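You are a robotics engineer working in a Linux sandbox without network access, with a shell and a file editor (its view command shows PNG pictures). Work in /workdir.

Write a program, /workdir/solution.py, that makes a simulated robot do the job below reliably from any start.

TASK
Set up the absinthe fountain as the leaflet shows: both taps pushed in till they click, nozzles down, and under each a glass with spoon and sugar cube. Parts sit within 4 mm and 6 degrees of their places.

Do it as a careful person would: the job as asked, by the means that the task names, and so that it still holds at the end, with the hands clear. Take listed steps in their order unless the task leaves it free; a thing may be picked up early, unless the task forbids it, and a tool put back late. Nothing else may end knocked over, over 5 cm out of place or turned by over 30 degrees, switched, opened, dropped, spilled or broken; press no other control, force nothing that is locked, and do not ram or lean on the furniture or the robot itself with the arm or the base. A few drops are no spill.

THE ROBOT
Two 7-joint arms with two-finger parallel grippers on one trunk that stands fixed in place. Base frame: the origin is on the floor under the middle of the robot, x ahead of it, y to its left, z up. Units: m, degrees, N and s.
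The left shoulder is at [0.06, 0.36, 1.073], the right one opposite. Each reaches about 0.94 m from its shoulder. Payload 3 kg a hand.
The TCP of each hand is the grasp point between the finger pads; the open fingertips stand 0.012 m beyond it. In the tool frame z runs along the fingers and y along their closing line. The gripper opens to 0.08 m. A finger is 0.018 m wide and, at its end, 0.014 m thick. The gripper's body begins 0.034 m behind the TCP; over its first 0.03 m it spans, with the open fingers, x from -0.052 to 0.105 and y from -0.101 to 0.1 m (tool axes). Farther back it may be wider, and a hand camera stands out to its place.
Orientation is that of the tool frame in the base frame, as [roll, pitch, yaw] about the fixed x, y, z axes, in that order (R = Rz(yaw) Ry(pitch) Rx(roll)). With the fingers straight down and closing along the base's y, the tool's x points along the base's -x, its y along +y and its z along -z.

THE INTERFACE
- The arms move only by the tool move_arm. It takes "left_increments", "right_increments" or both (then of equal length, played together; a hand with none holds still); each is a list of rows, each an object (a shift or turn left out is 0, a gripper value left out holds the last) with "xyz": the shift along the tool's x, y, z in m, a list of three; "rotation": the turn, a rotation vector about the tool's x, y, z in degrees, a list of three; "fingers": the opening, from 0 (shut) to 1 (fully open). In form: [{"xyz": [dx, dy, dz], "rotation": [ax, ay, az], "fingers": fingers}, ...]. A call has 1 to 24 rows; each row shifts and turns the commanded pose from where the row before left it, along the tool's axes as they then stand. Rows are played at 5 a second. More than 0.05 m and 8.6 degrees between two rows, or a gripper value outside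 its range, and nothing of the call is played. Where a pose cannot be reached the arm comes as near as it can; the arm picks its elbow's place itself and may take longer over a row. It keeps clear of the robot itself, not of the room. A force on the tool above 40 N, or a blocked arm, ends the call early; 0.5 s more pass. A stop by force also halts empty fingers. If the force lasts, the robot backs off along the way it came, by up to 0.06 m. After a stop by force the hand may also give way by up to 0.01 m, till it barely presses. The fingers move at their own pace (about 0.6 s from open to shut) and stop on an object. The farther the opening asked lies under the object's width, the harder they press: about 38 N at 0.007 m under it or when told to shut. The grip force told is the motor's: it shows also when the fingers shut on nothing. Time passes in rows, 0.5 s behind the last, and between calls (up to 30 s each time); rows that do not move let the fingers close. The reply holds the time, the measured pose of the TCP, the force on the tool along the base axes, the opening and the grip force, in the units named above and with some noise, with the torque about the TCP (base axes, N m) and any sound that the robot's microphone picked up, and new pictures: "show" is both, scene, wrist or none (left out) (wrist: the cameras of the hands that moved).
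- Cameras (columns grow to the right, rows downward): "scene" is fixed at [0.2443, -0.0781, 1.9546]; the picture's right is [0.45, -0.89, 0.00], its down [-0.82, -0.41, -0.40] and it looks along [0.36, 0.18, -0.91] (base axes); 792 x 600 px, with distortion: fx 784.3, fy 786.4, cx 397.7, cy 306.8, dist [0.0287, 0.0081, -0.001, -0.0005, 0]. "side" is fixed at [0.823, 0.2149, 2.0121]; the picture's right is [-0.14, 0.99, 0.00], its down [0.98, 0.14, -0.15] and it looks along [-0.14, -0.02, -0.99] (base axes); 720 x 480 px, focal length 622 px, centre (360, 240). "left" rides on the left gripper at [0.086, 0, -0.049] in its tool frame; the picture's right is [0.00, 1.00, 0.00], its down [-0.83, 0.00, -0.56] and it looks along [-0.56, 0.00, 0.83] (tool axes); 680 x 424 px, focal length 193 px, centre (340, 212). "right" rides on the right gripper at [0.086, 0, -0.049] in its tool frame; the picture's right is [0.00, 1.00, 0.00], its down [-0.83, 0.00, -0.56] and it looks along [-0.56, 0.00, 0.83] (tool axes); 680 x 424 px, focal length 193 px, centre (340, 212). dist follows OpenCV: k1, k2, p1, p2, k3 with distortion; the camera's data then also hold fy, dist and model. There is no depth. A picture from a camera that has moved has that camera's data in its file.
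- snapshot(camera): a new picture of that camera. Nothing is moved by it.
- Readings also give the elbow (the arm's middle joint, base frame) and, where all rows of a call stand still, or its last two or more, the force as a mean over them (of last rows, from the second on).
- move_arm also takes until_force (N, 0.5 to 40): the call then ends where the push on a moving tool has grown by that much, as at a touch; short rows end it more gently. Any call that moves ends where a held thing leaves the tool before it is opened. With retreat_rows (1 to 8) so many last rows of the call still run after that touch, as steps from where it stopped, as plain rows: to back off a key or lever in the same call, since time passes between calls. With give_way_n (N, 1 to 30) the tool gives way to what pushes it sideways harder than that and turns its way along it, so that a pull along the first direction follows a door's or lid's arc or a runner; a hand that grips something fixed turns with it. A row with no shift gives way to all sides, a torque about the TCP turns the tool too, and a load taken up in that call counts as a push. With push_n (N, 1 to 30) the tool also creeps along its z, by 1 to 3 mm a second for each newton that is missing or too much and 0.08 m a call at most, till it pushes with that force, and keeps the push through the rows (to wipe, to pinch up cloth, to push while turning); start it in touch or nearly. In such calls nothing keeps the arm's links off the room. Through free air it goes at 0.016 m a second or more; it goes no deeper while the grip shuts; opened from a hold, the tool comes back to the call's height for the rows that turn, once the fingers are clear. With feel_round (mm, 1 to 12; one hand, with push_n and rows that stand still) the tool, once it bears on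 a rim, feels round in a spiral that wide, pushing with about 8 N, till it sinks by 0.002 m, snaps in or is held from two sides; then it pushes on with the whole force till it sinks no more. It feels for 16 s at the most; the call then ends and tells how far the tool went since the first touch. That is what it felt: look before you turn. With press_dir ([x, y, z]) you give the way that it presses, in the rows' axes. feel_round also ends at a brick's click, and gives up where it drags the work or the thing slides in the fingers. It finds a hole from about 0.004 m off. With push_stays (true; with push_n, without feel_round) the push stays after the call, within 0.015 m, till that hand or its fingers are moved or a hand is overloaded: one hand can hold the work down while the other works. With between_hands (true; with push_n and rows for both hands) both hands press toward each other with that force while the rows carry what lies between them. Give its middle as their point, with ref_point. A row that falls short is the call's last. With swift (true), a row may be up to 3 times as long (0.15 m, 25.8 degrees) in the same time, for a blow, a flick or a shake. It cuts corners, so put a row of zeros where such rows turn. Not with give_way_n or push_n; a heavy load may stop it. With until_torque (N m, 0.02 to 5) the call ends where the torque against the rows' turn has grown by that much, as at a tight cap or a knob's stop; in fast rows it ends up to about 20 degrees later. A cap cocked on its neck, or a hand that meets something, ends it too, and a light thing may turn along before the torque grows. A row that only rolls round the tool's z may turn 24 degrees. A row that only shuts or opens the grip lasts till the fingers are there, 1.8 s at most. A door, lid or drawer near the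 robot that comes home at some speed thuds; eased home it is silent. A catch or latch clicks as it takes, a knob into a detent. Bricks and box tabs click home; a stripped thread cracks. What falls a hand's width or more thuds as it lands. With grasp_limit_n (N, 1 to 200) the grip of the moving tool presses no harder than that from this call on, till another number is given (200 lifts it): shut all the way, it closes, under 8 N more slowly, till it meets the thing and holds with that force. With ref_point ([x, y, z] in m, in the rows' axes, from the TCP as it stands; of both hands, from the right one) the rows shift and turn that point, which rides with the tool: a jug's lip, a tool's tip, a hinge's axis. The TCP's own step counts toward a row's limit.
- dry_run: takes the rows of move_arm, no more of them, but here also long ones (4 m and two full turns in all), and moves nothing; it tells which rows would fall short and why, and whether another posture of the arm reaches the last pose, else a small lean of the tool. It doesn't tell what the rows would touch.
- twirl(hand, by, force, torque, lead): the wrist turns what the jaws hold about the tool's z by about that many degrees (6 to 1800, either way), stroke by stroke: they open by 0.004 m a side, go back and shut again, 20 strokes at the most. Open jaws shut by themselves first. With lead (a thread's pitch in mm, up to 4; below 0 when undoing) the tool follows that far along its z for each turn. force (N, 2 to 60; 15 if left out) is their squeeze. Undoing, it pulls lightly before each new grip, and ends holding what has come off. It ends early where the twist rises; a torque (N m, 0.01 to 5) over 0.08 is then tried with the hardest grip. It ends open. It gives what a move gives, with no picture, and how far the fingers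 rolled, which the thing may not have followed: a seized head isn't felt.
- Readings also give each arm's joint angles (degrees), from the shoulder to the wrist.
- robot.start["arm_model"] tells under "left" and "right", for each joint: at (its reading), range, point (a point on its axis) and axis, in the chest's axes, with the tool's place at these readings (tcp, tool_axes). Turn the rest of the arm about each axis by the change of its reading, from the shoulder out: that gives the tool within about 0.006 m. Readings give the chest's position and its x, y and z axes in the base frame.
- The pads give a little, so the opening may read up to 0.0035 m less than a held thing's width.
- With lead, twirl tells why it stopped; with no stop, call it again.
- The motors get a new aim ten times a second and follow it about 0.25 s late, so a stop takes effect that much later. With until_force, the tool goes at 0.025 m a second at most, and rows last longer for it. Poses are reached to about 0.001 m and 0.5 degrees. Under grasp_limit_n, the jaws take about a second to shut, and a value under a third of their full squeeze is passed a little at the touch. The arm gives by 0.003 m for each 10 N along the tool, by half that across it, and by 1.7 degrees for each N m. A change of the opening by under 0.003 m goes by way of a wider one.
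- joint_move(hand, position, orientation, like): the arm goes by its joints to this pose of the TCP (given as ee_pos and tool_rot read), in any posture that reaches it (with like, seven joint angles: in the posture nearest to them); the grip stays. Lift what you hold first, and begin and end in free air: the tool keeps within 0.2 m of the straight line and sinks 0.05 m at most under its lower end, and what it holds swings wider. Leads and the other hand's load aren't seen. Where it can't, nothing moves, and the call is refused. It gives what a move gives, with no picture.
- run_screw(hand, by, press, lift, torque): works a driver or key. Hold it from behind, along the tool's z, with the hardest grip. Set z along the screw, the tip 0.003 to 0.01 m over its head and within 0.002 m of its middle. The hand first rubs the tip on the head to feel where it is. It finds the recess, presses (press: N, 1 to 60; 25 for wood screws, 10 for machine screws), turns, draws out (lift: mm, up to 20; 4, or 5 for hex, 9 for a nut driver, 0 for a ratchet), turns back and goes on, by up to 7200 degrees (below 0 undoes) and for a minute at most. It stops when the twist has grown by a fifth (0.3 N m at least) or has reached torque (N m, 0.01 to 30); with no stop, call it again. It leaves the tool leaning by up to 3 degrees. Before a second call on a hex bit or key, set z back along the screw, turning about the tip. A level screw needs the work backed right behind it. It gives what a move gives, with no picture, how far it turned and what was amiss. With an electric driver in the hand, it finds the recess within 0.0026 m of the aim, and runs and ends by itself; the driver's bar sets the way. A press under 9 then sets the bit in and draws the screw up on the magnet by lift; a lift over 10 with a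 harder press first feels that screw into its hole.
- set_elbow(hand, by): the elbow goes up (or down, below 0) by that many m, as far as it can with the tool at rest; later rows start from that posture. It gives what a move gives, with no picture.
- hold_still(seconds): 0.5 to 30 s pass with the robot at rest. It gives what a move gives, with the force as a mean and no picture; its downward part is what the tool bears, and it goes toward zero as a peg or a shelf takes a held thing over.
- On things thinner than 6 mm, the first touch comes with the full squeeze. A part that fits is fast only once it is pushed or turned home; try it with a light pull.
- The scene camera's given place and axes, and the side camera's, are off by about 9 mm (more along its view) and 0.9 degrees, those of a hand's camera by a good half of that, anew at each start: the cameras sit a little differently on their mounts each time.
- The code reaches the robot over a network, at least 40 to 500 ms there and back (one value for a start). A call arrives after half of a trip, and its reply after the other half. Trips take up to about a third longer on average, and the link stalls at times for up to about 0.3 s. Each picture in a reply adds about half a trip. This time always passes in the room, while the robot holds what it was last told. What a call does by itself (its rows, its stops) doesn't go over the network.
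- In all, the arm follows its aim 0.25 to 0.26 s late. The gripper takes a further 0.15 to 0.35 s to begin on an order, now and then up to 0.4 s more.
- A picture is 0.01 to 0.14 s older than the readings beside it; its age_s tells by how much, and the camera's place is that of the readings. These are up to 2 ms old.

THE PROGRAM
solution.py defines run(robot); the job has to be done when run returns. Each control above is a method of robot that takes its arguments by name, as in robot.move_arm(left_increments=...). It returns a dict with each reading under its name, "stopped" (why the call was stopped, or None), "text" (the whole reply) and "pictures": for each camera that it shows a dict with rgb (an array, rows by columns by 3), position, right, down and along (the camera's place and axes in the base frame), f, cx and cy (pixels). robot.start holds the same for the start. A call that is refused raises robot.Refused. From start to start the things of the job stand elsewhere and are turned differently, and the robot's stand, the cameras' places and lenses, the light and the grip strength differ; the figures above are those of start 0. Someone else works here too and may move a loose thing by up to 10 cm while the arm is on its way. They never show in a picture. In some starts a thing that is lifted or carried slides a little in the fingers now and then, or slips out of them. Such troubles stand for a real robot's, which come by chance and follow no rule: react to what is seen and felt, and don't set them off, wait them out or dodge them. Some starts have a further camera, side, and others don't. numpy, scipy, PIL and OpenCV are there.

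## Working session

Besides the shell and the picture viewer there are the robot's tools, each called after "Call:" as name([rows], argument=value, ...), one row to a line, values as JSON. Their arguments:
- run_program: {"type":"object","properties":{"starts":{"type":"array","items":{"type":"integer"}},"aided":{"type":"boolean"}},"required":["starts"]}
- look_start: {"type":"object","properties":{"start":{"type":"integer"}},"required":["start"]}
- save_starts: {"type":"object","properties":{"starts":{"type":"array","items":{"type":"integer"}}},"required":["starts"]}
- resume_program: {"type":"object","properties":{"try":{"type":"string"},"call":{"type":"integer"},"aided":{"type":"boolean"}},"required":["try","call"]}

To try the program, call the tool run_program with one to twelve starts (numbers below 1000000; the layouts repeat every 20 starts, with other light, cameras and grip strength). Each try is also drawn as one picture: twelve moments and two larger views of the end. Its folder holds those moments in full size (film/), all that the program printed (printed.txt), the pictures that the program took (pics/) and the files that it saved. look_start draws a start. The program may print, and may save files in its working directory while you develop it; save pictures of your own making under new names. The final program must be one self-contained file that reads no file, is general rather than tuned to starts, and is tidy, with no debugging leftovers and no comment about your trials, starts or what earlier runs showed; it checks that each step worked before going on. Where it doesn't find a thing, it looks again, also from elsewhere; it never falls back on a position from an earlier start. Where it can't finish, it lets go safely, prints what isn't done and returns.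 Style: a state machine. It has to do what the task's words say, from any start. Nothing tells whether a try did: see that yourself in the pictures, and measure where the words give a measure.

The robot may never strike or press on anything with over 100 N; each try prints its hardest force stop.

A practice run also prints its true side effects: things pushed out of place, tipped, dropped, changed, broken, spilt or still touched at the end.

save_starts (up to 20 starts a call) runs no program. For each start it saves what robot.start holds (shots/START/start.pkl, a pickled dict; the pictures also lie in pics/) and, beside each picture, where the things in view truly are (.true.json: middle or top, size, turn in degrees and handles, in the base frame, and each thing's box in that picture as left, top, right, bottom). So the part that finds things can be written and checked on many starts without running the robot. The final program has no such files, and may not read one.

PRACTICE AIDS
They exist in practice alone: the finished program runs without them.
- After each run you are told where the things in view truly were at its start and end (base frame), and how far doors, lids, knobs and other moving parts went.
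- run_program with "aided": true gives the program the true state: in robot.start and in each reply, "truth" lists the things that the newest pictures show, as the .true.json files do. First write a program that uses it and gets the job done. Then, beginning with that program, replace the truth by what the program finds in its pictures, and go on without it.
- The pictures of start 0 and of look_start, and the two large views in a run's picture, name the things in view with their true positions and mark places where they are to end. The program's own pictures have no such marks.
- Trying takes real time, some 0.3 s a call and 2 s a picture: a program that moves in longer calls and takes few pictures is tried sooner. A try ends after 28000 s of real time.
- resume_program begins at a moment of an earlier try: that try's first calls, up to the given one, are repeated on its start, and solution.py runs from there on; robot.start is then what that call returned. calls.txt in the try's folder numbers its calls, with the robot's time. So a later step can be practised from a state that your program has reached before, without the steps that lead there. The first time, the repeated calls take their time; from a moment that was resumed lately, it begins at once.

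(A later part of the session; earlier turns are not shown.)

```bash
cd /workdir; ls; wc -l src/*.py dev/*.py; cat src/a_head.py src/b_parts.py
```

```text
dev
geo.py
pics
runs
shots
solution.py
src
start0
truthlib.py
   104 src/a_head.py
   244 src/b_parts.py
   195 src/c_vision.py
   130 src/d_survey.py
    81 src/d_tfind.py
   223 src/e_arm.py
   211 src/f_plan.py
   209 src/f_steps.py
   148 src/g_hand.py
   362 src/h_job.py
    48 dev/ba0.py
    59 dev/dv.py
    16 dev/e1.py
    10 dev/e2.py
    14 dev/e3.py
    46 dev/e4.py
    30 dev/e5.py
    18 dev/findtest.py
    19 dev/handov.py
    34 dev/iktest.py
    17 dev/kin0.py
    16 dev/ov1.py
    25 dev/plantest.py
    27 dev/rect.py
    10 dev/show.py
    77 dev/spy.py
    51 dev/xlib.py
    27 dev/y1.py
    34 dev/y2.py
    21 dev/y3.py
    20 dev/y4.py
  2526 total
"""Set up the absinthe fountain as its leaflet shows.

The hand cameras are calibrated on a short survey of the table, and the parts
are found by fitting their outlines to the pictures. A state machine then takes
them in the leaflet's order: plan, look, grip, carry, seat, let go, check.
Lengths are in metres, except for the shapes of the parts, which are in mm.
"""
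import copy
import itertools
from dataclasses import dataclass, field, replace
from enum import Enum
from functools import cache, cached_property

import cv2
import numpy as np
from scipy import ndimage, signal
from scipy.optimize import least_squares
from scipy.spatial import ConvexHull
from scipy.spatial.distance import cdist
from scipy.spatial.transform import Rotation

MM = 1e-3
HANDS = ("left", "right")


# ---------------------------------------------------------------- poses

def pose(position=(0, 0, 0), turn=(0, 0, 0)):
    """A 4 x 4 pose from a position and a rotation vector in degrees."""
    result = np.eye(4)
    result[:3, :3] = Rotation.from_rotvec(turn, degrees=True).as_matrix()
    result[:3, 3] = position
    return result


def upright(position, yaw=0.0):
    return pose(position, (0, 0, yaw))


def tool_pose(position, azimuth=0.0, lean=0.0, flipped=False):
    """Fingers down, leaning toward the azimuth; the camera trails unless flipped."""
    down = np.diag([1.0, -1, -1, 1] if flipped else [-1.0, 1, -1, 1])
    return upright(position, azimuth) @ pose(turn=(0, -lean, 0)) @ down


def shifted(frame, shift):
    result = frame.copy()
    result[..., :3, 3] += shift
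    return result


def raised(frame, height):
    return shifted(frame, (0, 0, height))


def inverse(frame):
    return np.linalg.inv(frame)


def carry(frame, points):
    return points @ frame[:3, :3].T + frame[:3, 3]


def unit(vectors):
    return vectors / np.maximum(np.linalg.norm(vectors, axis=-1, keepdims=True), 1e-12)


def wrap(angle, period=360.0):
    return (angle + period / 2) % period - period / 2


def yaw_of(frame):
    return np.degrees(np.arctan2(frame[1, 0], frame[0, 0]))


def tilt_of(frame):
    return np.degrees(np.arccos(np.clip(frame[2, 2], -1, 1)))


def turn_between(first, second):
    """The rotation vector (degrees, base axes) that takes one pose to another."""
    return Rotation.from_matrix(second[:3, :3] @ first[:3, :3].T).as_rotvec(degrees=True)


def gap(first, second):
    """Distance and angle between two poses."""
    return np.linalg.norm(second[:3, 3] - first[:3, 3]), np.linalg.norm(turn_between(first, second))


def nudged(frame, shift, turn):
    """A pose shifted along the base axes and turned about its own origin."""
    result = pose(frame[:3, 3] + shift, turn)
    result[:3, :3] = result[:3, :3] @ frame[:3, :3]
    return result


def between(first, second, count):
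    """Evenly spaced poses after the first, up to the second."""
    shares = np.arange(1, count + 1)[:, None] / count
    frames = shifted(np.tile(first, (count, 1, 1)), shares * (second[:3, 3] - first[:3, 3]))
    frames[:, :3, :3] = Rotation.from_rotvec(shares * turn_between(first, second), degrees=True).as_matrix() @ first[:3, :3]
    return frames


# ---------------------------------------------------------------- shapes of the parts

def lathe(profile, x=0.0, sides=40):
    """Corners of a solid turned about a vertical axis, from (radius, height) pairs."""
    angles = np.linspace(0, 2 * np.pi, sides, endpoint=False)
    return np.array([(x + r * np.cos(a), r * np.sin(a), z) for r, z in profile for a in angles])


def spindle(profile, z=0.0, sides=24):
    """The same about a level axis along x, from (radius, x) pairs."""
    return lathe(profile, sides=sides)[:, [2, 1, 0]] + (0, 0, z)


def block(layers, x=0.0, y=0.0, corner=0.0):
    """Corners of a stack of rectangles, from (half length, half width, height) layers."""
    arc = np.linspace(0, np.pi / 2, 9 if corner else 1)
    return np.array([(x + sx * (a - corner + corner * np.cos(t)), y + sy * (b - corner + corner * np.sin(t)), z)
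                     for a, b, z in layers for t in arc for sx in (-1, 1) for sy in (-1, 1)])


def slab(half_length, half_width, height, corners):
    """Corners of a slab whose two ends are rounded by different radii."""
    layers = [(half_length, half_width, 0), (half_length, half_width, height)]
    first, second = (block(layers, corner=corner) for corner in corners)
    return np.vstack([first[first[:, 0] < 0], second[second[:, 0] > 0]])


def plate(outline, thickness):
    """Corners of a flat piece that is symmetric about the x axis."""
    return np.array([(x, side * y, z) for x, y in outline for side in (-1, 1) for z in (0, thickness)])


class Piece:
    """A convex piece with sample points along its edges.

    Its weight says how well those edges show; with none it only hides what is behind it.
    """

    def __init__(self, corners, weight=1.0, hides=True):
        corners = np.unique(corners.round(6), axis=0) * MM
        hull = ConvexHull(corners)
        self.corners, self.hides = corners, hides
        self.planes = np.unique(hull.equations.round(6), axis=0)
        self.middle = corners.mean(0)
        self.reach = np.linalg.norm(corners - self.middle, axis=1).max()
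        rows = []
        for face, k in itertools.product(range(len(hull.simplices)), range(3)):
            other = hull.neighbors[face, k]
            normals = hull.equations[[face, other], :3]
            if other < face or normals[0] @ normals[1] > 0.9999 or not weight:
                continue
            start, end = corners[np.delete(hull.simplices[face], k)]
            length = np.linalg.norm(end - start)
            count = int(np.ceil(length / (1.6 * MM)))
            for share in (np.arange(count) + 0.5) / count:
                rows.append(np.r_[start + share * (end - start), (end - start) / count, normals.ravel(), weight])
        self.samples = np.array(rows).reshape(-1, 13)

    def covers(self, points, eye, margin):
        """Which of the points lie behind this piece, grown by the margin, for an eye."""
        sight = unit(points - eye)
        near = np.linalg.norm(np.cross(sight, self.middle - eye), axis=1) < self.reach + margin
        outside = points[near] @ self.planes[:, :3].T + self.planes[:, 3] - margin
        slope = (eye - points[near]) @ self.planes[:, :3].T
        crossing = -outside / np.where(np.abs(slope) < 1e-9, 1e-9, slope)
        enter = np.where(slope < 0, crossing, 0).max(1, initial=0)
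        leave = np.where(slope >= 0, crossing, 1).min(1, initial=1)
        near[near] = enter < leave
        return near


def hoop(radius, z, x=0.0, weight=1.0):
    """Edge samples of a level circle that shows from every side."""
    count = int(2 * np.pi * radius / 1.6)
    points = lathe([(radius, z)], x, count) * MM
    steps = (np.roll(points, -1, 0) - np.roll(points, 1, 0)) / 2
    return np.c_[points, steps, np.tile((0, 0, 1, 0, 0, -1, weight), (count, 1))]


@dataclass(eq=False)
class Kind:
    """What all parts of one kind share.

    period:  the turn after which it looks the same (0 for a round part)
    guises:  into how many turns that are hard to tell apart the period divides
    stands:  the heights over the table at which its origin may be found
    level:   the height of the level edges by which it is searched for
    convincing: the score from which a find is believed
    tint:    the colour that it has at its marks
    bulk:    (x, half length, half width, corner radius, bottom, top) prisms to keep clear of
    """
    name: str
    pieces: list
    period: float
    level: float
    bulk: list
    hoops: list = field(default_factory=list)
    tint: str = ""
    marks: list = field(default_factory=list)
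    stands: tuple = (0,)
    guises: int = 1
    convincing: float = 0.24

    def __post_init__(self):
        self.samples = np.vstack([piece.samples for piece in self.pieces] + self.hoops)
        self.corners = np.vstack([piece.corners for piece in self.pieces])
        self.marks = np.array(self.marks) * MM
        self.middle = (self.corners.min(0) + self.corners.max(0)) / 2
        self.reach = np.linalg.norm(self.corners - self.middle, axis=1).max()

    def covers(self, points, eye, margin):
        hidden = np.zeros(len(points), bool)
        for piece in self.pieces:
            if piece.hides:
                hidden[~hidden] = piece.covers(points[~hidden], eye, margin)
        return hidden

    def outline(self, eye):
        """Points, steps along the edge and weights of the edges that an eye sees."""
        points, first, second = self.samples[:, :3], self.samples[:, 6:9], self.samples[:, 9:12]
        faces_first = np.einsum("ij,ij->i", eye - points, first) > 0
        faces_second = np.einsum("ij,ij->i", eye - points, second) > 0
        rim = faces_first != faces_second
        crease = faces_first & faces_second & (np.einsum("ij,ij->i", first, second) < 0.65)
        shown = np.flatnonzero(rim | crease)
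        shown = shown[~self.covers(points[shown], eye, -0.3 * MM)]
        return points[shown], self.samples[shown, 3:6], self.samples[shown, 12] * np.where(rim[shown], 1, 0.5)


def prism_distance(points, half_x, half_y, corner, bottom, top):
    dx, dy = np.abs(points[:, 0]) - half_x + corner, np.abs(points[:, 1]) - half_y + corner
    flat = np.hypot(np.maximum(dx, 0), np.maximum(dy, 0)) + np.minimum(np.maximum(dx, dy), 0) - corner
    dz = np.maximum(bottom - points[:, 2], points[:, 2] - top)
    return np.hypot(np.maximum(flat, 0), np.maximum(dz, 0)) + np.minimum(np.maximum(flat, dz), 0)


def column(radius, bottom, top, x=0.0):
    return x, radius, radius, radius, bottom, top


RING = 97.0         # from the middle of the base to a glass, and to the nozzle above it
SOCKET_HEIGHT = 58.6
SOCKET_MOUTH = 66.0

BASE = Kind(
    "base",
    [Piece(slab(145, 65, 16, (32, 50)), 0.4), Piece(block([(11.5, 7, 16), (11.5, 7, 35), (9, 4.5, 40)]))],
    period=360, guises=2, convincing=0.29, level=16, bulk=[(0, 145, 65, 32, 0, 18), (0, 12, 7, 0, 16, 40)],
    hoops=[hoop(radius, 18, x) for radius in (30.5, 34) for x in (-RING, RING)],
    tint="green", marks=[(x, y, 16) for x in (-120, -45, 45, 120) for y in (-45, 45)])
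STEM = Kind(
    "stem",
    [Piece(lathe([(27, 0), (18, 28), (9, 37)])), Piece(lathe([(9, 37), (8.5, 111)])),
     Piece(lathe([(9, 70), (12, 77), (9, 84)])), Piece(lathe([(8.5, 111), (20, 122), (20, 125)])),
     Piece(block([(11, 6.5, 125), (11, 6.5, 142), (9.5, 5, 145)]), 2)],
    period=180, guises=9, level=125,
    bulk=[column(27, 0, 35), column(12, 35, 112), column(20, 112, 125), (0, 11, 7, 0, 125, 145)],
    tint="brass", marks=[(0, 0, 137)])
GLOBE = Kind(
    "globe",
    [Piece(lathe([(26, 0), (21, 24)]), 0.5),
     Piece(lathe([(21, 24), (44, 37), (50, 46), (50, 90), (44, 104), (27, 123)]), 0.4, hides=False),
     Piece(lathe([(29, 125), (29, 135)]))]
    + [Piece(spindle([(9, side * 50), (9, side * SOCKET_MOUTH)], SOCKET_HEIGHT), 2) for side in (-1, 1)],
    period=180, level=135,
    bulk=[column(26, 0, 26), column(42, 26, 36), column(50, 36, 102), column(41, 102, 115), column(30, 115, 135),
          (0, SOCKET_MOUTH, 9, 0, 48, 66)],
    tint="brass", marks=[(side * 58, 0, SOCKET_HEIGHT) for side in (-1, 1)])
BASKET = Kind(
    "basket",
    [Piece(lathe([(19, 0), (24, 7), (24, 65)])), Piece(lathe([(28.5, 65), (28.5, 77)]))],
    period=0, level=77, bulk=[column(24, 0, 65), column(29, 65, 77)], hoops=[hoop(22.5, 77)],
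    tint="pale", marks=[(x, y, 40) for x, y in ((-12, 0), (12, 0), (0, -12), (0, 12))])
LID = Kind(
    "lid",
    [Piece(lathe([(20, 0), (21, 7)]), 0.5), Piece(lathe([(30, 7), (30, 10), (18, 16), (4, 19)])),
     Piece(lathe([(4, 19), (4, 26)])), Piece(lathe([(5, 26), (8.5, 29), (8.5, 38), (4.5, 43)]), 2)],
    period=0, level=10, bulk=[column(21, 0, 7), column(30, 7, 14), column(18, 14, 19), column(9, 19, 43)],
    tint="brass", marks=[(0, 0, 34)])
GLASS = Kind(
    "glass",
    [Piece(lathe([(27, 0), (27, 3)]), hides=False), Piece(lathe([(15, 50), (28.5, 94)]), 0.4),
     Piece(lathe([(12, 24), (19, 30), (19, 42), (15, 50)]), 0.2),
     Piece(lathe([(30, 95), (30, 99)]), hides=False)],
    period=0, level=99,
    bulk=[column(27, 0, 5), column(20, 5, 62), column(25, 62, 80), column(30, 80, 99)], hoops=[hoop(27, 99)],
    tint="green", marks=lathe([(28.5, 97)], sides=16))
SPOON = Kind(
    "spoon",
    [Piece(plate([(46, 0), (28, 12.5), (8, 17.5), (-18, 17), (-40, 4)], 2)),
     Piece(plate([(-28, 4), (-97, 5), (-102, 0)], 2))],
    period=360, level=2, stands=(17, 0), convincing=0.38, bulk=[(2, 44, 18, 17, 0, 2), (-70, 32, 5, 0, 0, 2)],
    tint="pale", marks=[(x, 0, 2) for x in (-78, -53, -21, -1, 19)])
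CUBE = Kind(
    "cube", [Piece(block([(8, 8, 0), (8, 8, 16)]))],
    period=90, level=16, stands=(0, 4), convincing=0.38, bulk=[(0, 8, 8, 0, 0, 16)], tint="pale", marks=[(0, 0, 12)])
TAP = Kind(
    "tap",
    [Piece(lathe([(7.5, -10), (7.5, 9), (6, 11)], sides=24)),
     Piece(block([(3, 5, 11), (3, 12, 20), (3, 12, 29)]), 1.5),
     Piece(spindle([(8.1, 7), (8.1, 31.5)], sides=6)),
     Piece(spindle([(4.6, 31.5), (4.6, 40.5), (3, 43.5)])),
     Piece(lathe([(4, -30), (4, -10)], sides=24))],
    period=360, level=4, stands=(36,),
    bulk=[column(8, -10, 11), (0, 3, 12, 0, 11, 29), (19, 12.5, 7, 0, -8, 8), (37, 6.5, 5, 0, -5, 5),
          column(4, -30, -10)],
    tint="brass", marks=[(x, 0, 0) for x in (0, 12, 24, 36)])
TAP_BLOCK = Kind(
    "tap block", [Piece(block([(85, 32, 0), (85, 32, 26)]))],
    period=180, level=26, convincing=0.37, bulk=[(0, 85, 32, 0, 0, 26)],
    tint="wood", marks=[(x, y, 26) for x in (-75, -20, 20, 75) for y in (-22, 22)])
SPOON_REST = Kind(
    "spoon rest",
    [Piece(block([(55, 40, 0), (55, 40, 4)]))] + [Piece(block([(55, 4, 4), (55, 4, 17)], y=y)) for y in (-34, 34)],
    period=180, level=17, bulk=[(0, 55, 40, 0, 0, 17)],
    tint="wood", marks=[(x, y, 10) for x in (-8, 8) for y in (-34, -15, 15, 34)])
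DISH = Kind(
    "dish", [Piece(block([(62.5, 32.5, 0), (62.5, 32.5, 9)], corner=10), hides=False)],
    period=180, level=9, bulk=[(0, 63, 33, 10, 0, 9)],
    tint="dark", marks=[(x, y, 5) for x in (-45, 0, 45) for y in (-18, 18)])

FINGER = Kind(
    "finger",
    [Piece(block([(9, 7, -9), (9, 7, 12)], y=7), 0),
     Piece(np.vstack([block([(9, 6, -5)], y=9), block([(11, 9, -34)], y=18)]), 0)],
    period=360, level=0, bulk=[])


@dataclass(eq=False)
class Part:
    kind: Kind
    frame: np.ndarray
    placed: bool = False

    @property
    def position(self):
        return self.frame[:3, 3]

    def distance(self, points):
        """How far points are outside its bulk."""
        local = carry(inverse(self.frame), points) / MM
        return np.min([prism_distance(local - (x, 0, 0), *shape) for x, *shape in self.kind.bulk], axis=0) * MM
```

```bash
cd /workdir; cat src/h_job.py
```

```text
# ---------------------------------------------------------------- the job

SURVEY = {
    "left": [((0.55, 0.30, 1.05), 0, 0), ((0.62, 0.33, 1.00), -40, 15), ((0.66, 0.12, 0.98), -20, -10),
             ((0.72, 0.15, 1.00), 80, 0), ((0.76, 0.22, 0.98), 0, 25), ((0.80, 0.34, 1.00), 30, 0),
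             ((0.66, 0.36, 1.00), 55, 10)],
    "right": [((0.55, -0.20, 1.05), 0, 0), ((0.62, -0.25, 1.00), 40, 15), ((0.68, 0.00, 0.98), 20, -10),
              ((0.72, -0.05, 1.00), -80, 0), ((0.76, -0.08, 0.98), 0, 25), ((0.82, -0.20, 0.98), -20, 0),
              ((0.66, -0.26, 0.96), -30, 0)]}
PARK = {"left": tool_pose((0.42, 0.33, 1.08)), "right": tool_pose((0.42, -0.35, 1.08))}
INVENTORY = [BASE, TAP_BLOCK, DISH, GLOBE, STEM, BASKET, GLASS, GLASS, TAP, TAP, SPOON, SPOON, SPOON_REST, LID, CUBE, CUBE]
FIXTURES = (TAP_BLOCK, DISH, SPOON_REST)
SQUEEZE = {GLASS: 20, CUBE: 20}                            # N; the others take the full grip
SEATING_FORCE = {BASE: 12, SPOON: 2, CUBE: 2}              # N; 4 for the others
BLOCKED_AT = {STEM: 8, GLOBE: 7, BASKET: 8, LID: 4}        # mm short of its place at which a part has not gone in
FEELERS = [(0, 0), (1, 0), (-1, 0), (0, 1), (0, -1), (1, 1), (-1, -1), (1, -1), (-1, 1), (2, 0), (-2, 0), (0, 2), (0, -2)]
MOST_SETBACKS, MOST_MOVES = 14, 45

State = Enum("State", "SURVEY FIND PLAN_NEXT APPROACH LOOK SEARCH GRIP CARRY AIM SEAT PUSH_HOME RELEASE CHECK "
                      "RECOVER INSPECT FINISH DONE")


class Job:
    """The state machine. Each state is the method of its name, which gives the next state."""

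    def __init__(self, robot):
        readings = dict(robot.start)
        self.hands = {name: Hand(robot, name, readings) for name in HANDS}
        self.steps, self.parts, self.views = leaflet_steps(), [], []
        self.rest, self.room, self.planner = {}, None, None
        self.plan, self.trail, self.sought = None, [], None
        self.surveys = self.moves = self.setbacks = self.inspections = 0

    def run(self):
        state = State.SURVEY
        while state is not State.DONE:
            try:
                state = getattr(self, state.name.lower())()
            except Setback as setback:
                print(f"Setback in {state.name}: {setback}.")
                self.setbacks += 1
                if state is State.FINISH:
                    state = State.DONE
                else:
                    state = State.RECOVER if self.planner and self.setbacks <= MOST_SETBACKS else State.FINISH
        undone = [step.name for step in self.steps if not step.part]
        print(f"Not done: {', '.join(undone)}." if undone else "The fountain is set up.")

    # ------------------------------------------------------------ helpers

    @property
    def hand(self):
        return self.hands[self.plan.hand]

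    def others(self, part):
        return [other for other in self.parts if other is not part]

    def obstacles(self, hand):
        other, = (other for other in self.hands.values() if other is not hand)
        return Obstacles(self.room, self.others(hand.load), other.balls())

    def travel(self, hand, posture):
        """Take an empty hand to a posture, with the other one out of the way."""
        for other in self.hands.values():
            if other is not hand:
                self.park(other)
        self.go(hand, posture)

    def go(self, hand, posture):
        path = hand.arm.joint_path(hand.joints, posture, hand_balls(hand.width), self.obstacles(hand))
        if path is None:
            raise Setback(f"no free way for the {hand.name} arm")
        for joints in path:
            hand.take_posture(joints)

    def park(self, hand):
        if gap(hand.tool, PARK[hand.name])[0] > 0.04:
            self.go(hand, self.rest[hand.name])

    def look_at(self, point, count):
        """Pictures of a point from several sides."""
        views = []
        for name, posture in viewpoints(self.planner, point, count):
            self.travel(self.hands[name], posture)
            views.append(self.hands[name].look())
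        return views

    def look_round(self, part, count):
        """A picture from where the hand is, and some from those poses nearby that show most of a part."""
        hand, start = self.hand, self.hand.tool
        views = [hand.look()]
        for tool in vantages(hand, views[0], part, self.obstacles(hand))[:count]:
            hand.move(tool, stride=0.012)
            views.append(hand.look())
            hand.move(start, stride=0.012)
        return views

    def measure(self, part, views, shift, turn):
        """Correct the pose of a part by the views; tells whether they show it there."""
        frame, match = fit(part.kind, part.frame, views, self.others(part), level_freedom(part.kind, shift, turn))
        if match > LEAST_MATCH:
            part.frame = frame
        return match > LEAST_MATCH

    def relocate(self, part, views, low, high):
        """Look for a part anywhere between two corners; the base takes along what stands on it."""
        if part.kind is BASE and self.steps[0].part:
            load = [other for other in self.parts if other.placed]
        else:
            load = [part]
        found = best_part(part.kind, views, [other for other in self.parts if other not in load], self.room.table, low, high)
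        if found:
            change = found.frame @ inverse(part.frame)
            for other in load:
                other.frame = change @ other.frame
        return bool(found)

    def check_grip(self):
        if abs(self.hand.width - self.plan.grasp.width + MM) > 4 * MM:
            raise Setback(f"the {self.plan.part.kind.name} is not in the fingers")

    def aimed(self, shift=(0, 0, 0)):
        """The tool's pose at which the held part is at its target, shifted."""
        return shifted(self.plan.target, shift) @ inverse(self.hand.held)

    def lower(self, tool):
        """Lower the held part until it bears; gives how far the tool stays above a pose."""
        hand, kind = self.hand, self.plan.part.kind
        hand.feel(raised(tool, -5 * MM), SEATING_FORCE.get(kind, 4), MM if kind in (SPOON, CUBE) else 1.5 * MM)
        return hand.tool[2, 3] - tool[2, 3]

    def let_go(self):
        hand = self.hand
        hand.load = None
        hand.set_fingers(self.plan.grasp.release)
        hand.move(*way_out(hand.tool)[1:], stride=0.01)

    def put_back(self):
        """Carry the held part back along its way, and set it down where it came from."""
        hand, path = self.hand, dense(self.trail)
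        nearest = int(np.argmin(np.linalg.norm(path[:, :3, 3] - hand.tool[:3, 3], axis=1)))
        hover = raised(path[0], first_lift(self.plan.part.kind))
        hand.move(*[tool for tool in path[:nearest + 1][::-1] if gap(tool, path[0])[0] > gap(hover, path[0])[0]], hover)
        hand.settle(hover)
        self.lower(path[0])
        self.plan.part.frame = self.plan.origin
        self.let_go()

    # ------------------------------------------------------------ states

    def survey(self):
        """Take pictures all over the table, calibrate the cameras by them and measure the room."""
        for name in reversed(HANDS):
            self.hands[name].move(PARK[name], stride=0.04)
        shift = np.array([-0.02, 0.025 * (-1) ** self.surveys, 0.01]) * min(self.surveys, 1)
        for name, hand in self.hands.items():
            for position, azimuth, lean in SURVEY[name]:
                hand.move(tool_pose(position + shift, azimuth, lean), stride=0.04)
                self.views.append(hand.look())
            hand.move(PARK[name], stride=0.04)
            self.rest[name] = hand.joints
        self.surveys += 1
        self.views = self.views[-20:]
        corrections, cloud = calibrate(self.views)
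        for name, hand in self.hands.items():
            hand.correction = corrections[name]
        self.room = measure_room(self.views, cloud)
        return State.FIND

    def find(self):
        self.parts, missing = [], []
        for kind in INVENTORY:
            part = best_part(kind, self.views, self.parts, self.room.table, *self.room.corners())
            if part:
                self.parts.append(part)
            elif kind not in FIXTURES or self.surveys == 1:
                missing.append(kind.name)
        if missing:
            print(f"Not found: {', '.join(missing)}.")
            return State.SURVEY if self.surveys < 3 else State.FINISH
        self.views = []
        self.planner = Planner({name: hand.arm for name, hand in self.hands.items()},
                               {name: hand.balls() for name, hand in self.hands.items()},
                               self.room, self.parts, self.steps)
        return State.PLAN_NEXT

    def plan_next(self):
        first, base = self.steps[0], self.planner.base
        if not self.steps[1].part:
            base.placed = self.planner.base_stands_well()
            first.part = base if base.placed else None
        if not self.planner.due():
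            return State.INSPECT
        self.moves += 1
        self.plan = self.planner.next_move() if self.moves <= MOST_MOVES else None
        if not self.plan:
            print(f"No way found to set the {self.planner.due()[0].name}.")
            return State.FINISH
        return State.APPROACH

    def approach(self):
        self.hand.set_fingers(self.plan.grasp.opening)
        self.travel(self.hand, self.plan.posture)
        self.hand.settle(raised(self.plan.part.frame @ self.plan.grasp.frame, LOOK_HEIGHT), MM)
        return State.LOOK

    def look(self):
        part = self.plan.part
        if not self.measure(part, self.look_round(part, 1), 5, 10):
            print(f"The {part.kind.name} is no longer where it was.")
            self.sought = part
            return State.SEARCH
        return State.GRIP

    def search(self):
        """Look for a part round where it was, and then all over the table."""
        part, (low, high) = self.sought, self.room.corners()
        point = np.r_[part.position[:2], self.room.table]
        views = self.look_at(point, 3)
        near = [other for other in self.parts if (other.kind is BASE or not other.placed) and other is not part
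                and np.linalg.norm(other.position[:2] - point[:2]) < 0.15]
        for other in [other for other in near if not self.measure(other, views, 3, 4)]:
            self.relocate(other, views, other.position[:2] - 0.13, other.position[:2] + 0.13)
        if self.relocate(part, views, point[:2] - 0.15, point[:2] + 0.15):
            return State.PLAN_NEXT
        for y in np.linspace(low[1], high[1], 6)[1:-1]:
            views += self.look_at(np.array([(low[0] + high[0]) / 2, y, self.room.table]), 2)
        if self.relocate(part, views, low, high):
            return State.PLAN_NEXT
        print(f"The {part.kind.name} was not found again.")
        return State.FINISH

    def grip(self):
        hand, part, grasp = self.hand, self.plan.part, self.plan.grasp
        tool = part.frame @ grasp.frame
        hand.settle(raised(tool, LOOK_HEIGHT - 0.015), MM)
        if hand.feel(tool, 4, 0.005):
            raise Setback(f"the fingers met something on the way to the {part.kind.name}")
        hand.settle(tool)
        hand.set_fingers(0, grasp_limit_n=SQUEEZE.get(part.kind, 200))
        self.check_grip()
        missed = inverse(hand.tool) @ tool
        tilt = Rotation.from_matrix(missed[:3, :3]).as_rotvec(degrees=True)[1]
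        hand.load, hand.held = part, pose(missed[:3, 3] * (1, 0, 1), (0, tilt, 0)) @ inverse(grasp.frame)
        self.plan.origin, self.trail = part.frame, [hand.tool]
        self.views = [hand.look()]
        return State.CARRY

    def carry(self):
        hand, plan = self.hand, self.plan
        hover = shifted(plan.target, plan.goal.hover)
        waypoints = [raised(plan.origin, first_lift(plan.part.kind))] + plan.route.waypoints(plan.origin, hover)
        self.trail += [frame @ inverse(hand.held) for frame in waypoints]
        hand.move(self.trail[1], stride=0.008)
        self.check_grip()
        hand.move(*self.trail[2:], stride=0.008 if plan.part.kind is BASE else 0.018)
        self.check_grip()
        return State.AIM

    def aim(self):
        """Measure what is to bear the part, and how the part sits in the fingers."""
        hand, plan, step = self.hand, self.plan, self.plan.goal.step
        if step and step.host:
            host = step.host.part
            views = self.look_round(host, 2 if step.kind is TAP else 1)
            if not self.measure(host, views, 3, 3):
                self.sought = self.planner.base
                raise Setback(f"the {step.host.name} is not where it was")
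            plan.goal = step.goal(self.planner.base.frame)
        else:
            views = [hand.look()]
        self.check_grip()
        return State.PUSH_HOME if step and step.kind is TAP else State.SEAT

    def seat(self):
        """Lower the part into its place; where it does not go in, feel round for the way."""
        hand, plan = self.hand, self.plan
        limit = BLOCKED_AT.get(plan.part.kind, 8) * MM if plan.goal.step else np.inf
        for x, y in FEELERS:
            shift = np.array([x, y, 0]) * 1.6 * MM
            hand.settle(self.aimed(plan.goal.hover + shift))
            short = self.lower(self.aimed(shift))
            self.check_grip()
            if short < limit:
                return State.RELEASE
            hand.move(raised(hand.tool, 8 * MM), stride=0.004)
        raise Setback(f"the {plan.part.kind.name} did not go in")

    def push_home(self):
        """Push the tap in until it clicks; the sideways force tells where the bore is if it sticks."""
        hand, frame = self.hand, self.plan.goal.frame
        along, across = frame[:3, 0], frame[:3, 1:3]
        offset, feelers = np.zeros(2), iter(FEELERS[1:])
        for _ in range(12):
            shift = across @ offset
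            hand.settle(self.aimed(shift - 0.014 * along), 0.2 * MM)
            idle = hand.force()
            hand.sounds.clear()
            hand.feel(self.aimed(shift + 0.001 * along), 1.8, 0.8 * MM)
            if (hand.tool[:3, 3] - self.aimed()[:3, 3]) @ along > -3 * MM and not hand.sounds:
                hand.feel(self.aimed(shift + 0.009 * along), 4.5, 0.6 * MM)
            self.check_grip()
            if any("snap" in sound or "click" in sound for sound in hand.sounds):
                hand.settle(self.aimed(shift))
                return State.RELEASE
            sideways = (hand.force() - idle) @ across
            hand.move(self.aimed(shift - 0.014 * along), stride=0.002)
            if np.linalg.norm(sideways) > 0.6:
                offset = offset + unit(sideways) * 0.8 * MM
            else:
                offset = np.array(next(feelers)) * 1.4 * MM
        hand.move(self.aimed(self.plan.goal.hover), stride=0.004)
        raise Setback("the tap did not click")

    def release(self):
        part, goal = self.plan.part, self.plan.goal
        part.frame = goal.frame
        self.let_go()
        return State.CHECK

    def check(self):
        """See that the part has come to rest in its place."""
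        part, goal = self.plan.part, self.plan.goal
        if not self.measure(part, self.look_round(part, 1), 4, 6):
            print(f"The {part.kind.name} is not seen where it was put.")
            self.sought = part
            return State.SEARCH
        distance, angle = gap(part.frame, goal.frame)
        if goal.step and (part.kind is BASE or (distance < 3 * MM and angle < 4.5)):
            goal.step.part, part.placed = part, True
        elif goal.step:
            print(f"The {goal.step.name} is off by {distance / MM:.1f} mm and {angle:.1f} degrees.")
        return State.PLAN_NEXT

    def recover(self):
        hand, plan = self.hand, self.plan
        self.planner.failed.append((plan.hand, plan.grasp))
        if hand.load and hand.width > plan.grasp.width - 5 * MM:
            self.put_back()
        else:
            if hand.load:
                plan.part.frame = upright(np.r_[(hand.tool @ hand.held)[:2, 3], self.room.table])
            hand.load = None
            hand.set_fingers(plan.grasp.opening)
            hand.move(raised(hand.tool @ pose((0, 0, -0.02)), 0.03), stride=0.01)
        self.sought = self.sought or plan.part
        return State.SEARCH

    def inspect(self):
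        return State.FINISH

    def finish(self):
        for hand in self.hands.values():
            if hand.load:
                self.put_back()
            if self.planner:
                self.park(hand)
        return State.DONE


def run(robot):
    Job(robot).run()
```

```bash
cd /workdir; cat src/g_hand.py src/e_arm.py
```

```text
# ---------------------------------------------------------------- driving a hand

class Setback(Exception):
    """A step did not go as planned."""


class Hand:
    """One arm of the robot with its gripper and camera. Moves start from the measured pose."""

    def __init__(self, robot, name, readings):
        self.robot, self.name, self.readings = robot, name, readings
        chest = pose(readings["chest position"])
        chest[:3, :3] = np.transpose(readings["chest axes"])
        self.arm = Arm(readings["arm_model"][name], chest)
        self.correction = np.eye(4)
        self.load, self.held = None, np.eye(4)      # the part in the fingers, and its pose in the tool frame
        self.sounds = []

    def reading(self, name):
        return np.array(self.readings[f"{self.name}_{name}"], float)

    @property
    def tool(self):
        frame = pose(self.reading("ee_pos"))
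        frame[:3, :3] = Rotation.from_euler("xyz", self.reading("tool_rot"), degrees=True).as_matrix()
        return frame

    @property
    def joints(self):
        return self.reading("joint angles")

    @property
    def width(self):
        return float(self.reading("grip_width"))

    def balls(self):
        return self.arm.all_balls(self.joints[None], hand_balls(self.width))[0]

    def call(self, control, **arguments):
        reply = getattr(self.robot, control)(**arguments)
        self.readings.update(reply)
        self.sounds += [line for line in reply["text"].splitlines() if line.startswith("heard")]
        return reply

    def play(self, rows, **options):
        """Play rows in as few calls as may be; gives the reason if they were stopped."""
        for index in range(0, len(rows), 24):
            reply = self.call("move_arm", **{f"{self.name}_increments": rows[index:index + 24]}, **options)
            if reply["stopped"]:
                return reply["stopped"]
        return None

    def rows(self, waypoints, stride):
        path = dense([self.tool, *waypoints], stride, min(7.5, 400 * stride))
        return [{"xyz": step[:3, 3].tolist(),
                 "rotation": Rotation.from_matrix(step[:3, :3]).as_rotvec(degrees=True).tolist()}
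                for step in inverse(path[:-1]) @ path[1:]]

    def move(self, *waypoints, stride=0.025):
        """Move along straight lines through free air."""
        stopped = self.play(self.rows(waypoints, stride))
        distance, angle = gap(self.tool, waypoints[-1])
        if stopped or distance > 8 * MM or angle > 4:
            raise Setback(f"the {self.name} hand did not get through ({stopped or 'it fell short'})")

    def settle(self, goal, tolerance=0.35 * MM):
        """Take up what the arm has missed of a pose."""
        for _ in range(4):
            distance, angle = gap(self.tool, goal)
            if distance < tolerance and angle < 0.3:
                return
            self.move(goal, stride=0.012)

    def feel(self, goal, force, stride):
        """Move toward a pose until the push has grown by the force; tells whether it did."""
        return bool(self.play(self.rows([goal], stride), until_force=force))

    def set_fingers(self, width, **options):
        self.play([{"fingers": float(np.clip(width / 0.08, 0, 1))}], **options)

    def take_posture(self, joints):
        """Go to a posture along a straight line of the joints."""
        for step in np.linspace(self.joints, joints, int(np.abs(joints - self.joints).max() / 45) + 2)[1:]:
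            tool = self.arm.forward(step[None])[0][0]
            turn = Rotation.from_matrix(tool[:3, :3]).as_euler("xyz", degrees=True)
            try:
                reply = self.call("joint_move", hand=self.name, position=tool[:3, 3].tolist(),
                                  orientation=turn.tolist(), like=step.tolist())
            except self.robot.Refused as refusal:
                raise Setback(f"the {self.name} arm could not take its posture ({refusal})") from None
            if reply["stopped"]:
                raise Setback(f"the {self.name} arm was stopped ({reply['stopped']})")

    def force(self):
        self.call("hold_still", seconds=0.6)
        return self.reading("force")

    def look(self):
        reply = self.call("move_arm", **{f"{self.name}_increments": [{}]}, show="wrist")
        load = self.load and Part(self.load.kind, self.tool @ self.held)
        return View(self.name, reply["pictures"][self.name], self.tool, self.width, self.correction, load)


def vantages(hand, view, part, obstacles):
    """Free poses near a hand's own from which it would see most of a part, each unlike those before it."""
    directions = unit(np.array([step for step in itertools.product((-1, 0, 1), (-1, 0, 1), (0, 1)) if any(step)]))
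    start, shifts = hand.tool, 0.04 * directions
    ways = shifted(np.tile(start, (len(shifts), 4, 1, 1)), shifts[:, None] * np.linspace(0.25, 1, 4)[:, None])
    body = hand_balls(hand.width)
    if hand.load:
        body = np.vstack([body, posed(hand.held, skin(hand.load.kind))])
    wanted = min(obstacles.clearance(posed(start, body)[None])[0] - 0.5 * MM, 8 * MM)
    _, through = hand.arm.follow(np.tile(hand.joints, (len(ways), 1)), ways.transpose(1, 0, 2, 3))
    free = through & (obstacles.clearance(posed(ways, body)).min(1) > wanted) & (hand.arm.spare_reach(ways[:, -1]) > 4 * MM)
    others = [other for other in obstacles.parts if other is not part]
    merits = {k: Edges(part.kind, part.frame, [view.moved_to(ways[k, -1])], others, 1).weights.sum() for k in np.flatnonzero(free)}
    chosen = []
    for k in sorted(merits, key=merits.get, reverse=True):
        if all(directions[k] @ directions[other] < 0.4 for other in chosen):
            chosen.append(k)
    return ways[chosen, -1]


def viewpoints(planner, point, count):
    """Hands and postures from which a point on the table is seen from several sides, high over loose things."""
    tools = np.array([tool_pose(point, azimuth, lean) @ pose((-0.05, 0, -height / np.cos(np.radians(lean))))
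                      for azimuth in range(-120, 121, 30) for lean in (0, 20, 40) for height in (0.17, 0.22)])
    eyes = (tools @ CAMERA_MOUNT)[:, :3, 3]
    marks = point + np.array([(x, y, 0.02) for x in (-0.07, 0, 0.07) for y in (-0.07, 0, 0.07)])
    tall = [part for part in planner.parts if part.placed]
    blind = np.array([np.any([part.kind.covers(carry(inverse(part.frame), marks), carry(inverse(part.frame), eye), 5 * MM)
                              for part in tall] + [np.zeros(len(marks))], axis=0).mean() for eye in eyes])
    options = []
    for name, arm in planner.arms.items():
        obstacles = planner.obstacles(name)
        joints, reached = arm.postures(tools)
        for k, seed in zip(*np.nonzero(reached & (arm.leeway(joints) > 8))):
            if obstacles.clearance(arm.all_balls(joints[k, seed][None], hand_balls(0.08)))[0] > 0.025:
                cost = (3 * blind[k] + 5 * np.linalg.norm(eyes[k] - point) + np.abs(joints[k, seed, [2, 4, 6]]).sum() / 400
                        + 2 * np.linalg.norm(eyes[k, :2] - arm.shoulder[:2]))
                options.append((cost, name, k, joints[k, seed]))
    chosen = []
    while options and len(chosen) < count:
        chosen.append(min(options, key=lambda option: option[0]))
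        options = [option for option in options if np.linalg.norm(eyes[option[2]] - eyes[chosen[-1][2]]) > 0.09]
    return sorted(((name, posture) for _, name, _, posture in chosen), key=lambda item: item[0])


# ---------------------------------------------------------------- the arms and what they must keep clear of

def balls(radius, xs, ys, zs):
    return [(x * MM, y * MM, z * MM, radius * MM) for x in xs for y in ys for z in zs]


HAND_BALLS = np.array(
    balls(9, (-12, 12), np.linspace(-90, 90, 11), (-42,)) + balls(23, (0,), np.linspace(-81, 81, 9), (-57,))
    + balls(29, (0,), np.linspace(-76, 76, 7), (-82,)) + balls(16, (-40,), (-10, 10), (-59, -78))
    + balls(22, (97,), (0,), (-66,)) + balls(12, (68,), (0,), (-78,)) + balls(12, (45,), (0,), (-88,))
    + balls(50, (0,), (0,), (-135, -175)) + balls(32, (0,), (-65, 65), (-122,)) + balls(58, (0,), (0,), (-220,)))


def hand_balls(opening):
    """Balls (x, y, z, radius) that fill a hand, in its tool frame."""
    half = opening / MM / 2
    fingers = (balls(7, (-3, 3), (-half - 7, half + 7), (4, -4)) + balls(11, (0,), (-half - 15, half + 15), (-16, -27)))
    return np.vstack([HAND_BALLS, fingers])


@cache
def skin(kind):
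    """Small balls over the surface of a part."""
    points = kind.samples[:, :3]
    _, chosen = np.unique(np.rint(points / 0.014), axis=0, return_index=True)
    return np.c_[points[chosen], np.full(len(chosen), 4 * MM)]


def posed(frames, local_balls):
    """The balls at each of an array of poses."""
    centres = local_balls[..., :3] @ np.swapaxes(frames[..., :3, :3], -1, -2) + frames[..., None, :3, 3]
    return np.concatenate([centres, np.broadcast_to(local_balls[..., 3:], centres.shape[:-1] + (1,))], -1)


@dataclass
class Room:
    """The table's height and edges, the wall along its left edge, and the leaflet's pose."""
    table: float
    front: float
    back: float
    right: float
    wall: float
    leaflet: np.ndarray

    def corners(self):
        return np.array([self.front - 0.02, self.right]), np.array([self.back + 0.02, self.wall])


class Obstacles:
    FAR = 0.03

    def __init__(self, room, parts, other_balls=()):
        self.room, self.parts, self.other_balls = room, list(parts), other_balls

    def without(self, *parts):
        return Obstacles(self.room, [part for part in self.parts if part not in parts], self.other_balls)

    def without_table(self):
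        return Obstacles(replace(self.room, table=0), self.parts, self.other_balls)

    def including(self, *parts):
        return Obstacles(self.room, self.parts + list(parts), self.other_balls)

    def clearance(self, all_balls):
        """The least free space round each set of balls, up to FAR."""
        points, radii = all_balls[..., :3].reshape(-1, 3), all_balls[..., 3].ravel()
        room = self.room
        free = np.minimum(np.hypot(np.maximum(room.front - points[:, 0], 0), np.maximum(points[:, 2] - room.table, 0)),
                          room.wall - 0.012 - points[:, 1])
        free = np.minimum(free, prism_distance(carry(inverse(room.leaflet), points), 0.16, 0.222, 0, -0.1, 0.008))
        squares = np.einsum("ij,ij->i", points, points)

        def distances(centre):
            return np.sqrt(np.abs(squares - points @ (2 * centre) + centre @ centre))

        for part in self.parts:
            near = np.flatnonzero(distances(carry(part.frame, part.kind.middle)) - radii < part.kind.reach + self.FAR)
            if len(near):
                free[near] = np.minimum(free[near], part.distance(points[near]))
        if len(self.other_balls):
            centres, sizes = self.other_balls[:, :3], self.other_balls[:, 3] + 0.01
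            near = np.flatnonzero(((points > centres.min(0) - 0.18) & (points < centres.max(0) + 0.18)).all(1))
            free[near] = np.minimum(free[near], (cdist(points[near], centres) - sizes).min(1))
        return np.minimum((free - radii).reshape(all_balls.shape[:-1]).min(-1), self.FAR)


class Arm:
    """Kinematics of one arm, for many postures at once. Joint angles are in degrees."""

    ELBOW, STRAIGHTEST = 3, 36.0
    SEEDS = np.array([(-0.6 * swivel, 30, swivel, 100, 0, 50, roll)
                      for swivel in (-50, 0, 50) for roll in (-160, -45, 70)], float)

    def __init__(self, model, chest):
        self.at = np.array(model["at"])
        self.low, self.high = np.array(model["range"], float).T
        self.low[self.ELBOW] = self.STRAIGHTEST
        self.points = carry(chest, np.array(model["point"]))
        self.axes = unit(np.array(model["axis"])) @ chest[:3, :3].T
        self.crosses = np.cross(np.eye(3), self.axes[:, None])
        self.tool = chest @ pose(model["tcp"])
        self.tool[:3, :3] = chest[:3, :3] @ Rotation.from_matrix(np.transpose(model["tool_axes"])).as_matrix()
        self.shoulder, elbow, wrist = self.points[[0, 3, 5]]
        self.span = np.linalg.norm(elbow - self.shoulder) + np.linalg.norm(wrist - elbow)
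        self.wrist = carry(inverse(self.tool), wrist)

    def forward(self, joints):
        """Tool poses, and the points and axes of the joints."""
        turn, shift = np.tile(np.eye(3), (len(joints), 1, 1)), np.zeros((len(joints), 3))
        points, axes = [], []
        for point, axis, cross, angle in zip(self.points, self.axes, self.crosses, np.radians(joints - self.at).T):
            points.append(turn @ point + shift)
            axes.append(turn @ axis)
            angle = angle[:, None, None]
            turn = turn @ (np.eye(3) + np.sin(angle) * cross + (1 - np.cos(angle)) * (cross @ cross))
            shift = points[-1] - turn @ point
        tools = np.tile(np.eye(4), (len(joints), 1, 1))
        tools[:, :3, :3], tools[:, :3, 3] = turn, shift
        return tools @ self.tool, np.stack(points, 1), np.stack(axes, 1)

    def spare_reach(self, tools):
        """How much farther the arm could stretch at these tool poses."""
        offset = tools[..., :3, 3] + self.wrist[2] * tools[..., :3, 2] - self.shoulder
        along = np.einsum("...i,...i", offset, tools[..., :3, 2])
        across = np.sqrt(np.einsum("...i,...i", offset, offset) - along ** 2)
        return self.span - np.hypot(along, across - np.hypot(*self.wrist[:2]))

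    def step(self, joints, goals, damping):
        """One least-motion step toward the goals, and how far off they were."""
        tools, points, axes = self.forward(joints)
        turn = Rotation.from_matrix(goals[:, :3, :3] @ tools[:, :3, :3].transpose(0, 2, 1)).as_rotvec()
        error = np.c_[goals[:, :3, 3] - tools[:, :3, 3], 0.2 * turn]
        columns = np.concatenate([np.cross(axes, tools[:, None, :3, 3] - points), 0.2 * axes], 2)
        normal = columns.transpose(0, 2, 1) @ columns + damping * np.eye(6)
        change = np.degrees(columns @ np.linalg.solve(normal, error[..., None]))[..., 0]
        change *= 25 / np.maximum(np.abs(change).max(1, keepdims=True), 25)
        return np.clip(joints + change, self.low, self.high), np.linalg.norm(error, axis=1)

    def postures(self, goals):
        """Several postures for each goal, and which of them reach it."""
        joints, goals = np.tile(self.SEEDS, (len(goals), 1)), np.repeat(goals, len(self.SEEDS), 0)
        for damping in [3e-3] * 10 + [3e-4] * 6 + [1e-5] * 5:
            joints, error = self.step(joints, goals, damping)
        reached = (error < 0.5 * MM) & (self.leeway(joints) > 2)
        return joints.reshape(-1, len(self.SEEDS), 7), reached.reshape(-1, len(self.SEEDS))

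    def follow(self, joints, path):
        """The postures that the arm takes along a path of tool poses, and whether it gets through."""
        history, through = [], np.ones(len(joints), bool)
        for goal in path:
            before = joints
            for _ in range(3):
                joints, error = self.step(joints, np.broadcast_to(goal, (len(joints), 4, 4)), 1e-5)
            through &= (error < MM) & (np.abs(joints - before).max(1) < 16) & (self.leeway(joints) > 1)
            history.append(joints)
        return np.stack(history, 1), through

    def leeway(self, joints):
        return np.minimum(joints - self.low, self.high - joints).min(-1)

    def link_balls(self, joints):
        """Balls that fill the arm from the elbow to the wrist."""
        _, points, axes = self.forward(joints.reshape(-1, 7))
        elbow, wrist = points[:, 3], points[:, 5]
        found = [(wrist, 0.062)] + [(elbow + share * (wrist - elbow), 0.075) for share in (0.25, 0.5)]
        for side in (-1, 1):
            found += [(elbow + side * 0.05 * axes[:, 3], 0.075), (wrist + side * 0.07 * axes[:, 5], 0.055),
                      (wrist + 0.25 * (elbow - wrist) + side * 0.07 * axes[:, 5], 0.055)]
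        result = np.stack([np.c_[centres, np.full(len(centres), radius)] for centres, radius in found], 1)
        return result.reshape(joints.shape[:-1] + result.shape[1:])

    def all_balls(self, joints, local_balls):
        return np.concatenate([self.link_balls(joints), posed(self.forward(joints)[0], local_balls)], 1)

    def joint_path(self, start, goal, local_balls, obstacles):
        """Postures that lead from one to another in straight, free joint moves; None if none is found."""
        def clearance(joints):
            return obstacles.clearance(self.all_balls(joints, local_balls))

        ends = np.array([start, goal])
        at_ends = clearance(ends)

        def free(first, second):
            line = np.linspace(first, second, int(np.abs(second - first).max() / 1.5) + 2)
            from_ends = np.abs(line[:, None] - ends).max(2)
            wanted = np.minimum((at_ends - 2 * MM + 0.8 * MM * from_ends).min(1), 0.022)
            return (clearance(line) >= wanted).all()

        if free(start, goal):
            return [goal]
        random = np.random.default_rng(0)
        trees = [[[start]], [[goal]]]
        for attempt in range(400):
            grown, other = trees[attempt % 2], trees[1 - attempt % 2]
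            branch = grown[random.integers(len(grown))]
            draw_back = random.random() * np.array([0, -35, 0, 10, 0, 0, 0])
            node = np.clip(branch[-1] + draw_back + random.normal(0, 12, 7), self.low + 4, self.high - 4)
            if not free(branch[-1], node):
                continue
            grown.append(branch + [node])
            nearest = min(other, key=lambda chain: np.abs(chain[-1] - node).sum())
            if free(node, nearest[-1]):
                chain = (grown[-1] + nearest[::-1])[::1 - 2 * (attempt % 2)]
                path, index = [], 0
                while index < len(chain) - 1:
                    index = next((k for k in range(len(chain) - 1, index + 1, -1) if free(chain[index], chain[k])),
                                 index + 1)
                    path.append(chain[index])
                return path
        return None


def dense(waypoints, stride=0.025, turn=7.0):
    """Poses along straight lines through the waypoints."""
    path = [waypoints[0]]
    for first, second in zip(waypoints, waypoints[1:]):
        distance, angle = gap(first, second)
        count = int(np.ceil(max(distance / stride, angle / turn) - 1e-6))
        if count:
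            path.extend(between(first, second, count))
```

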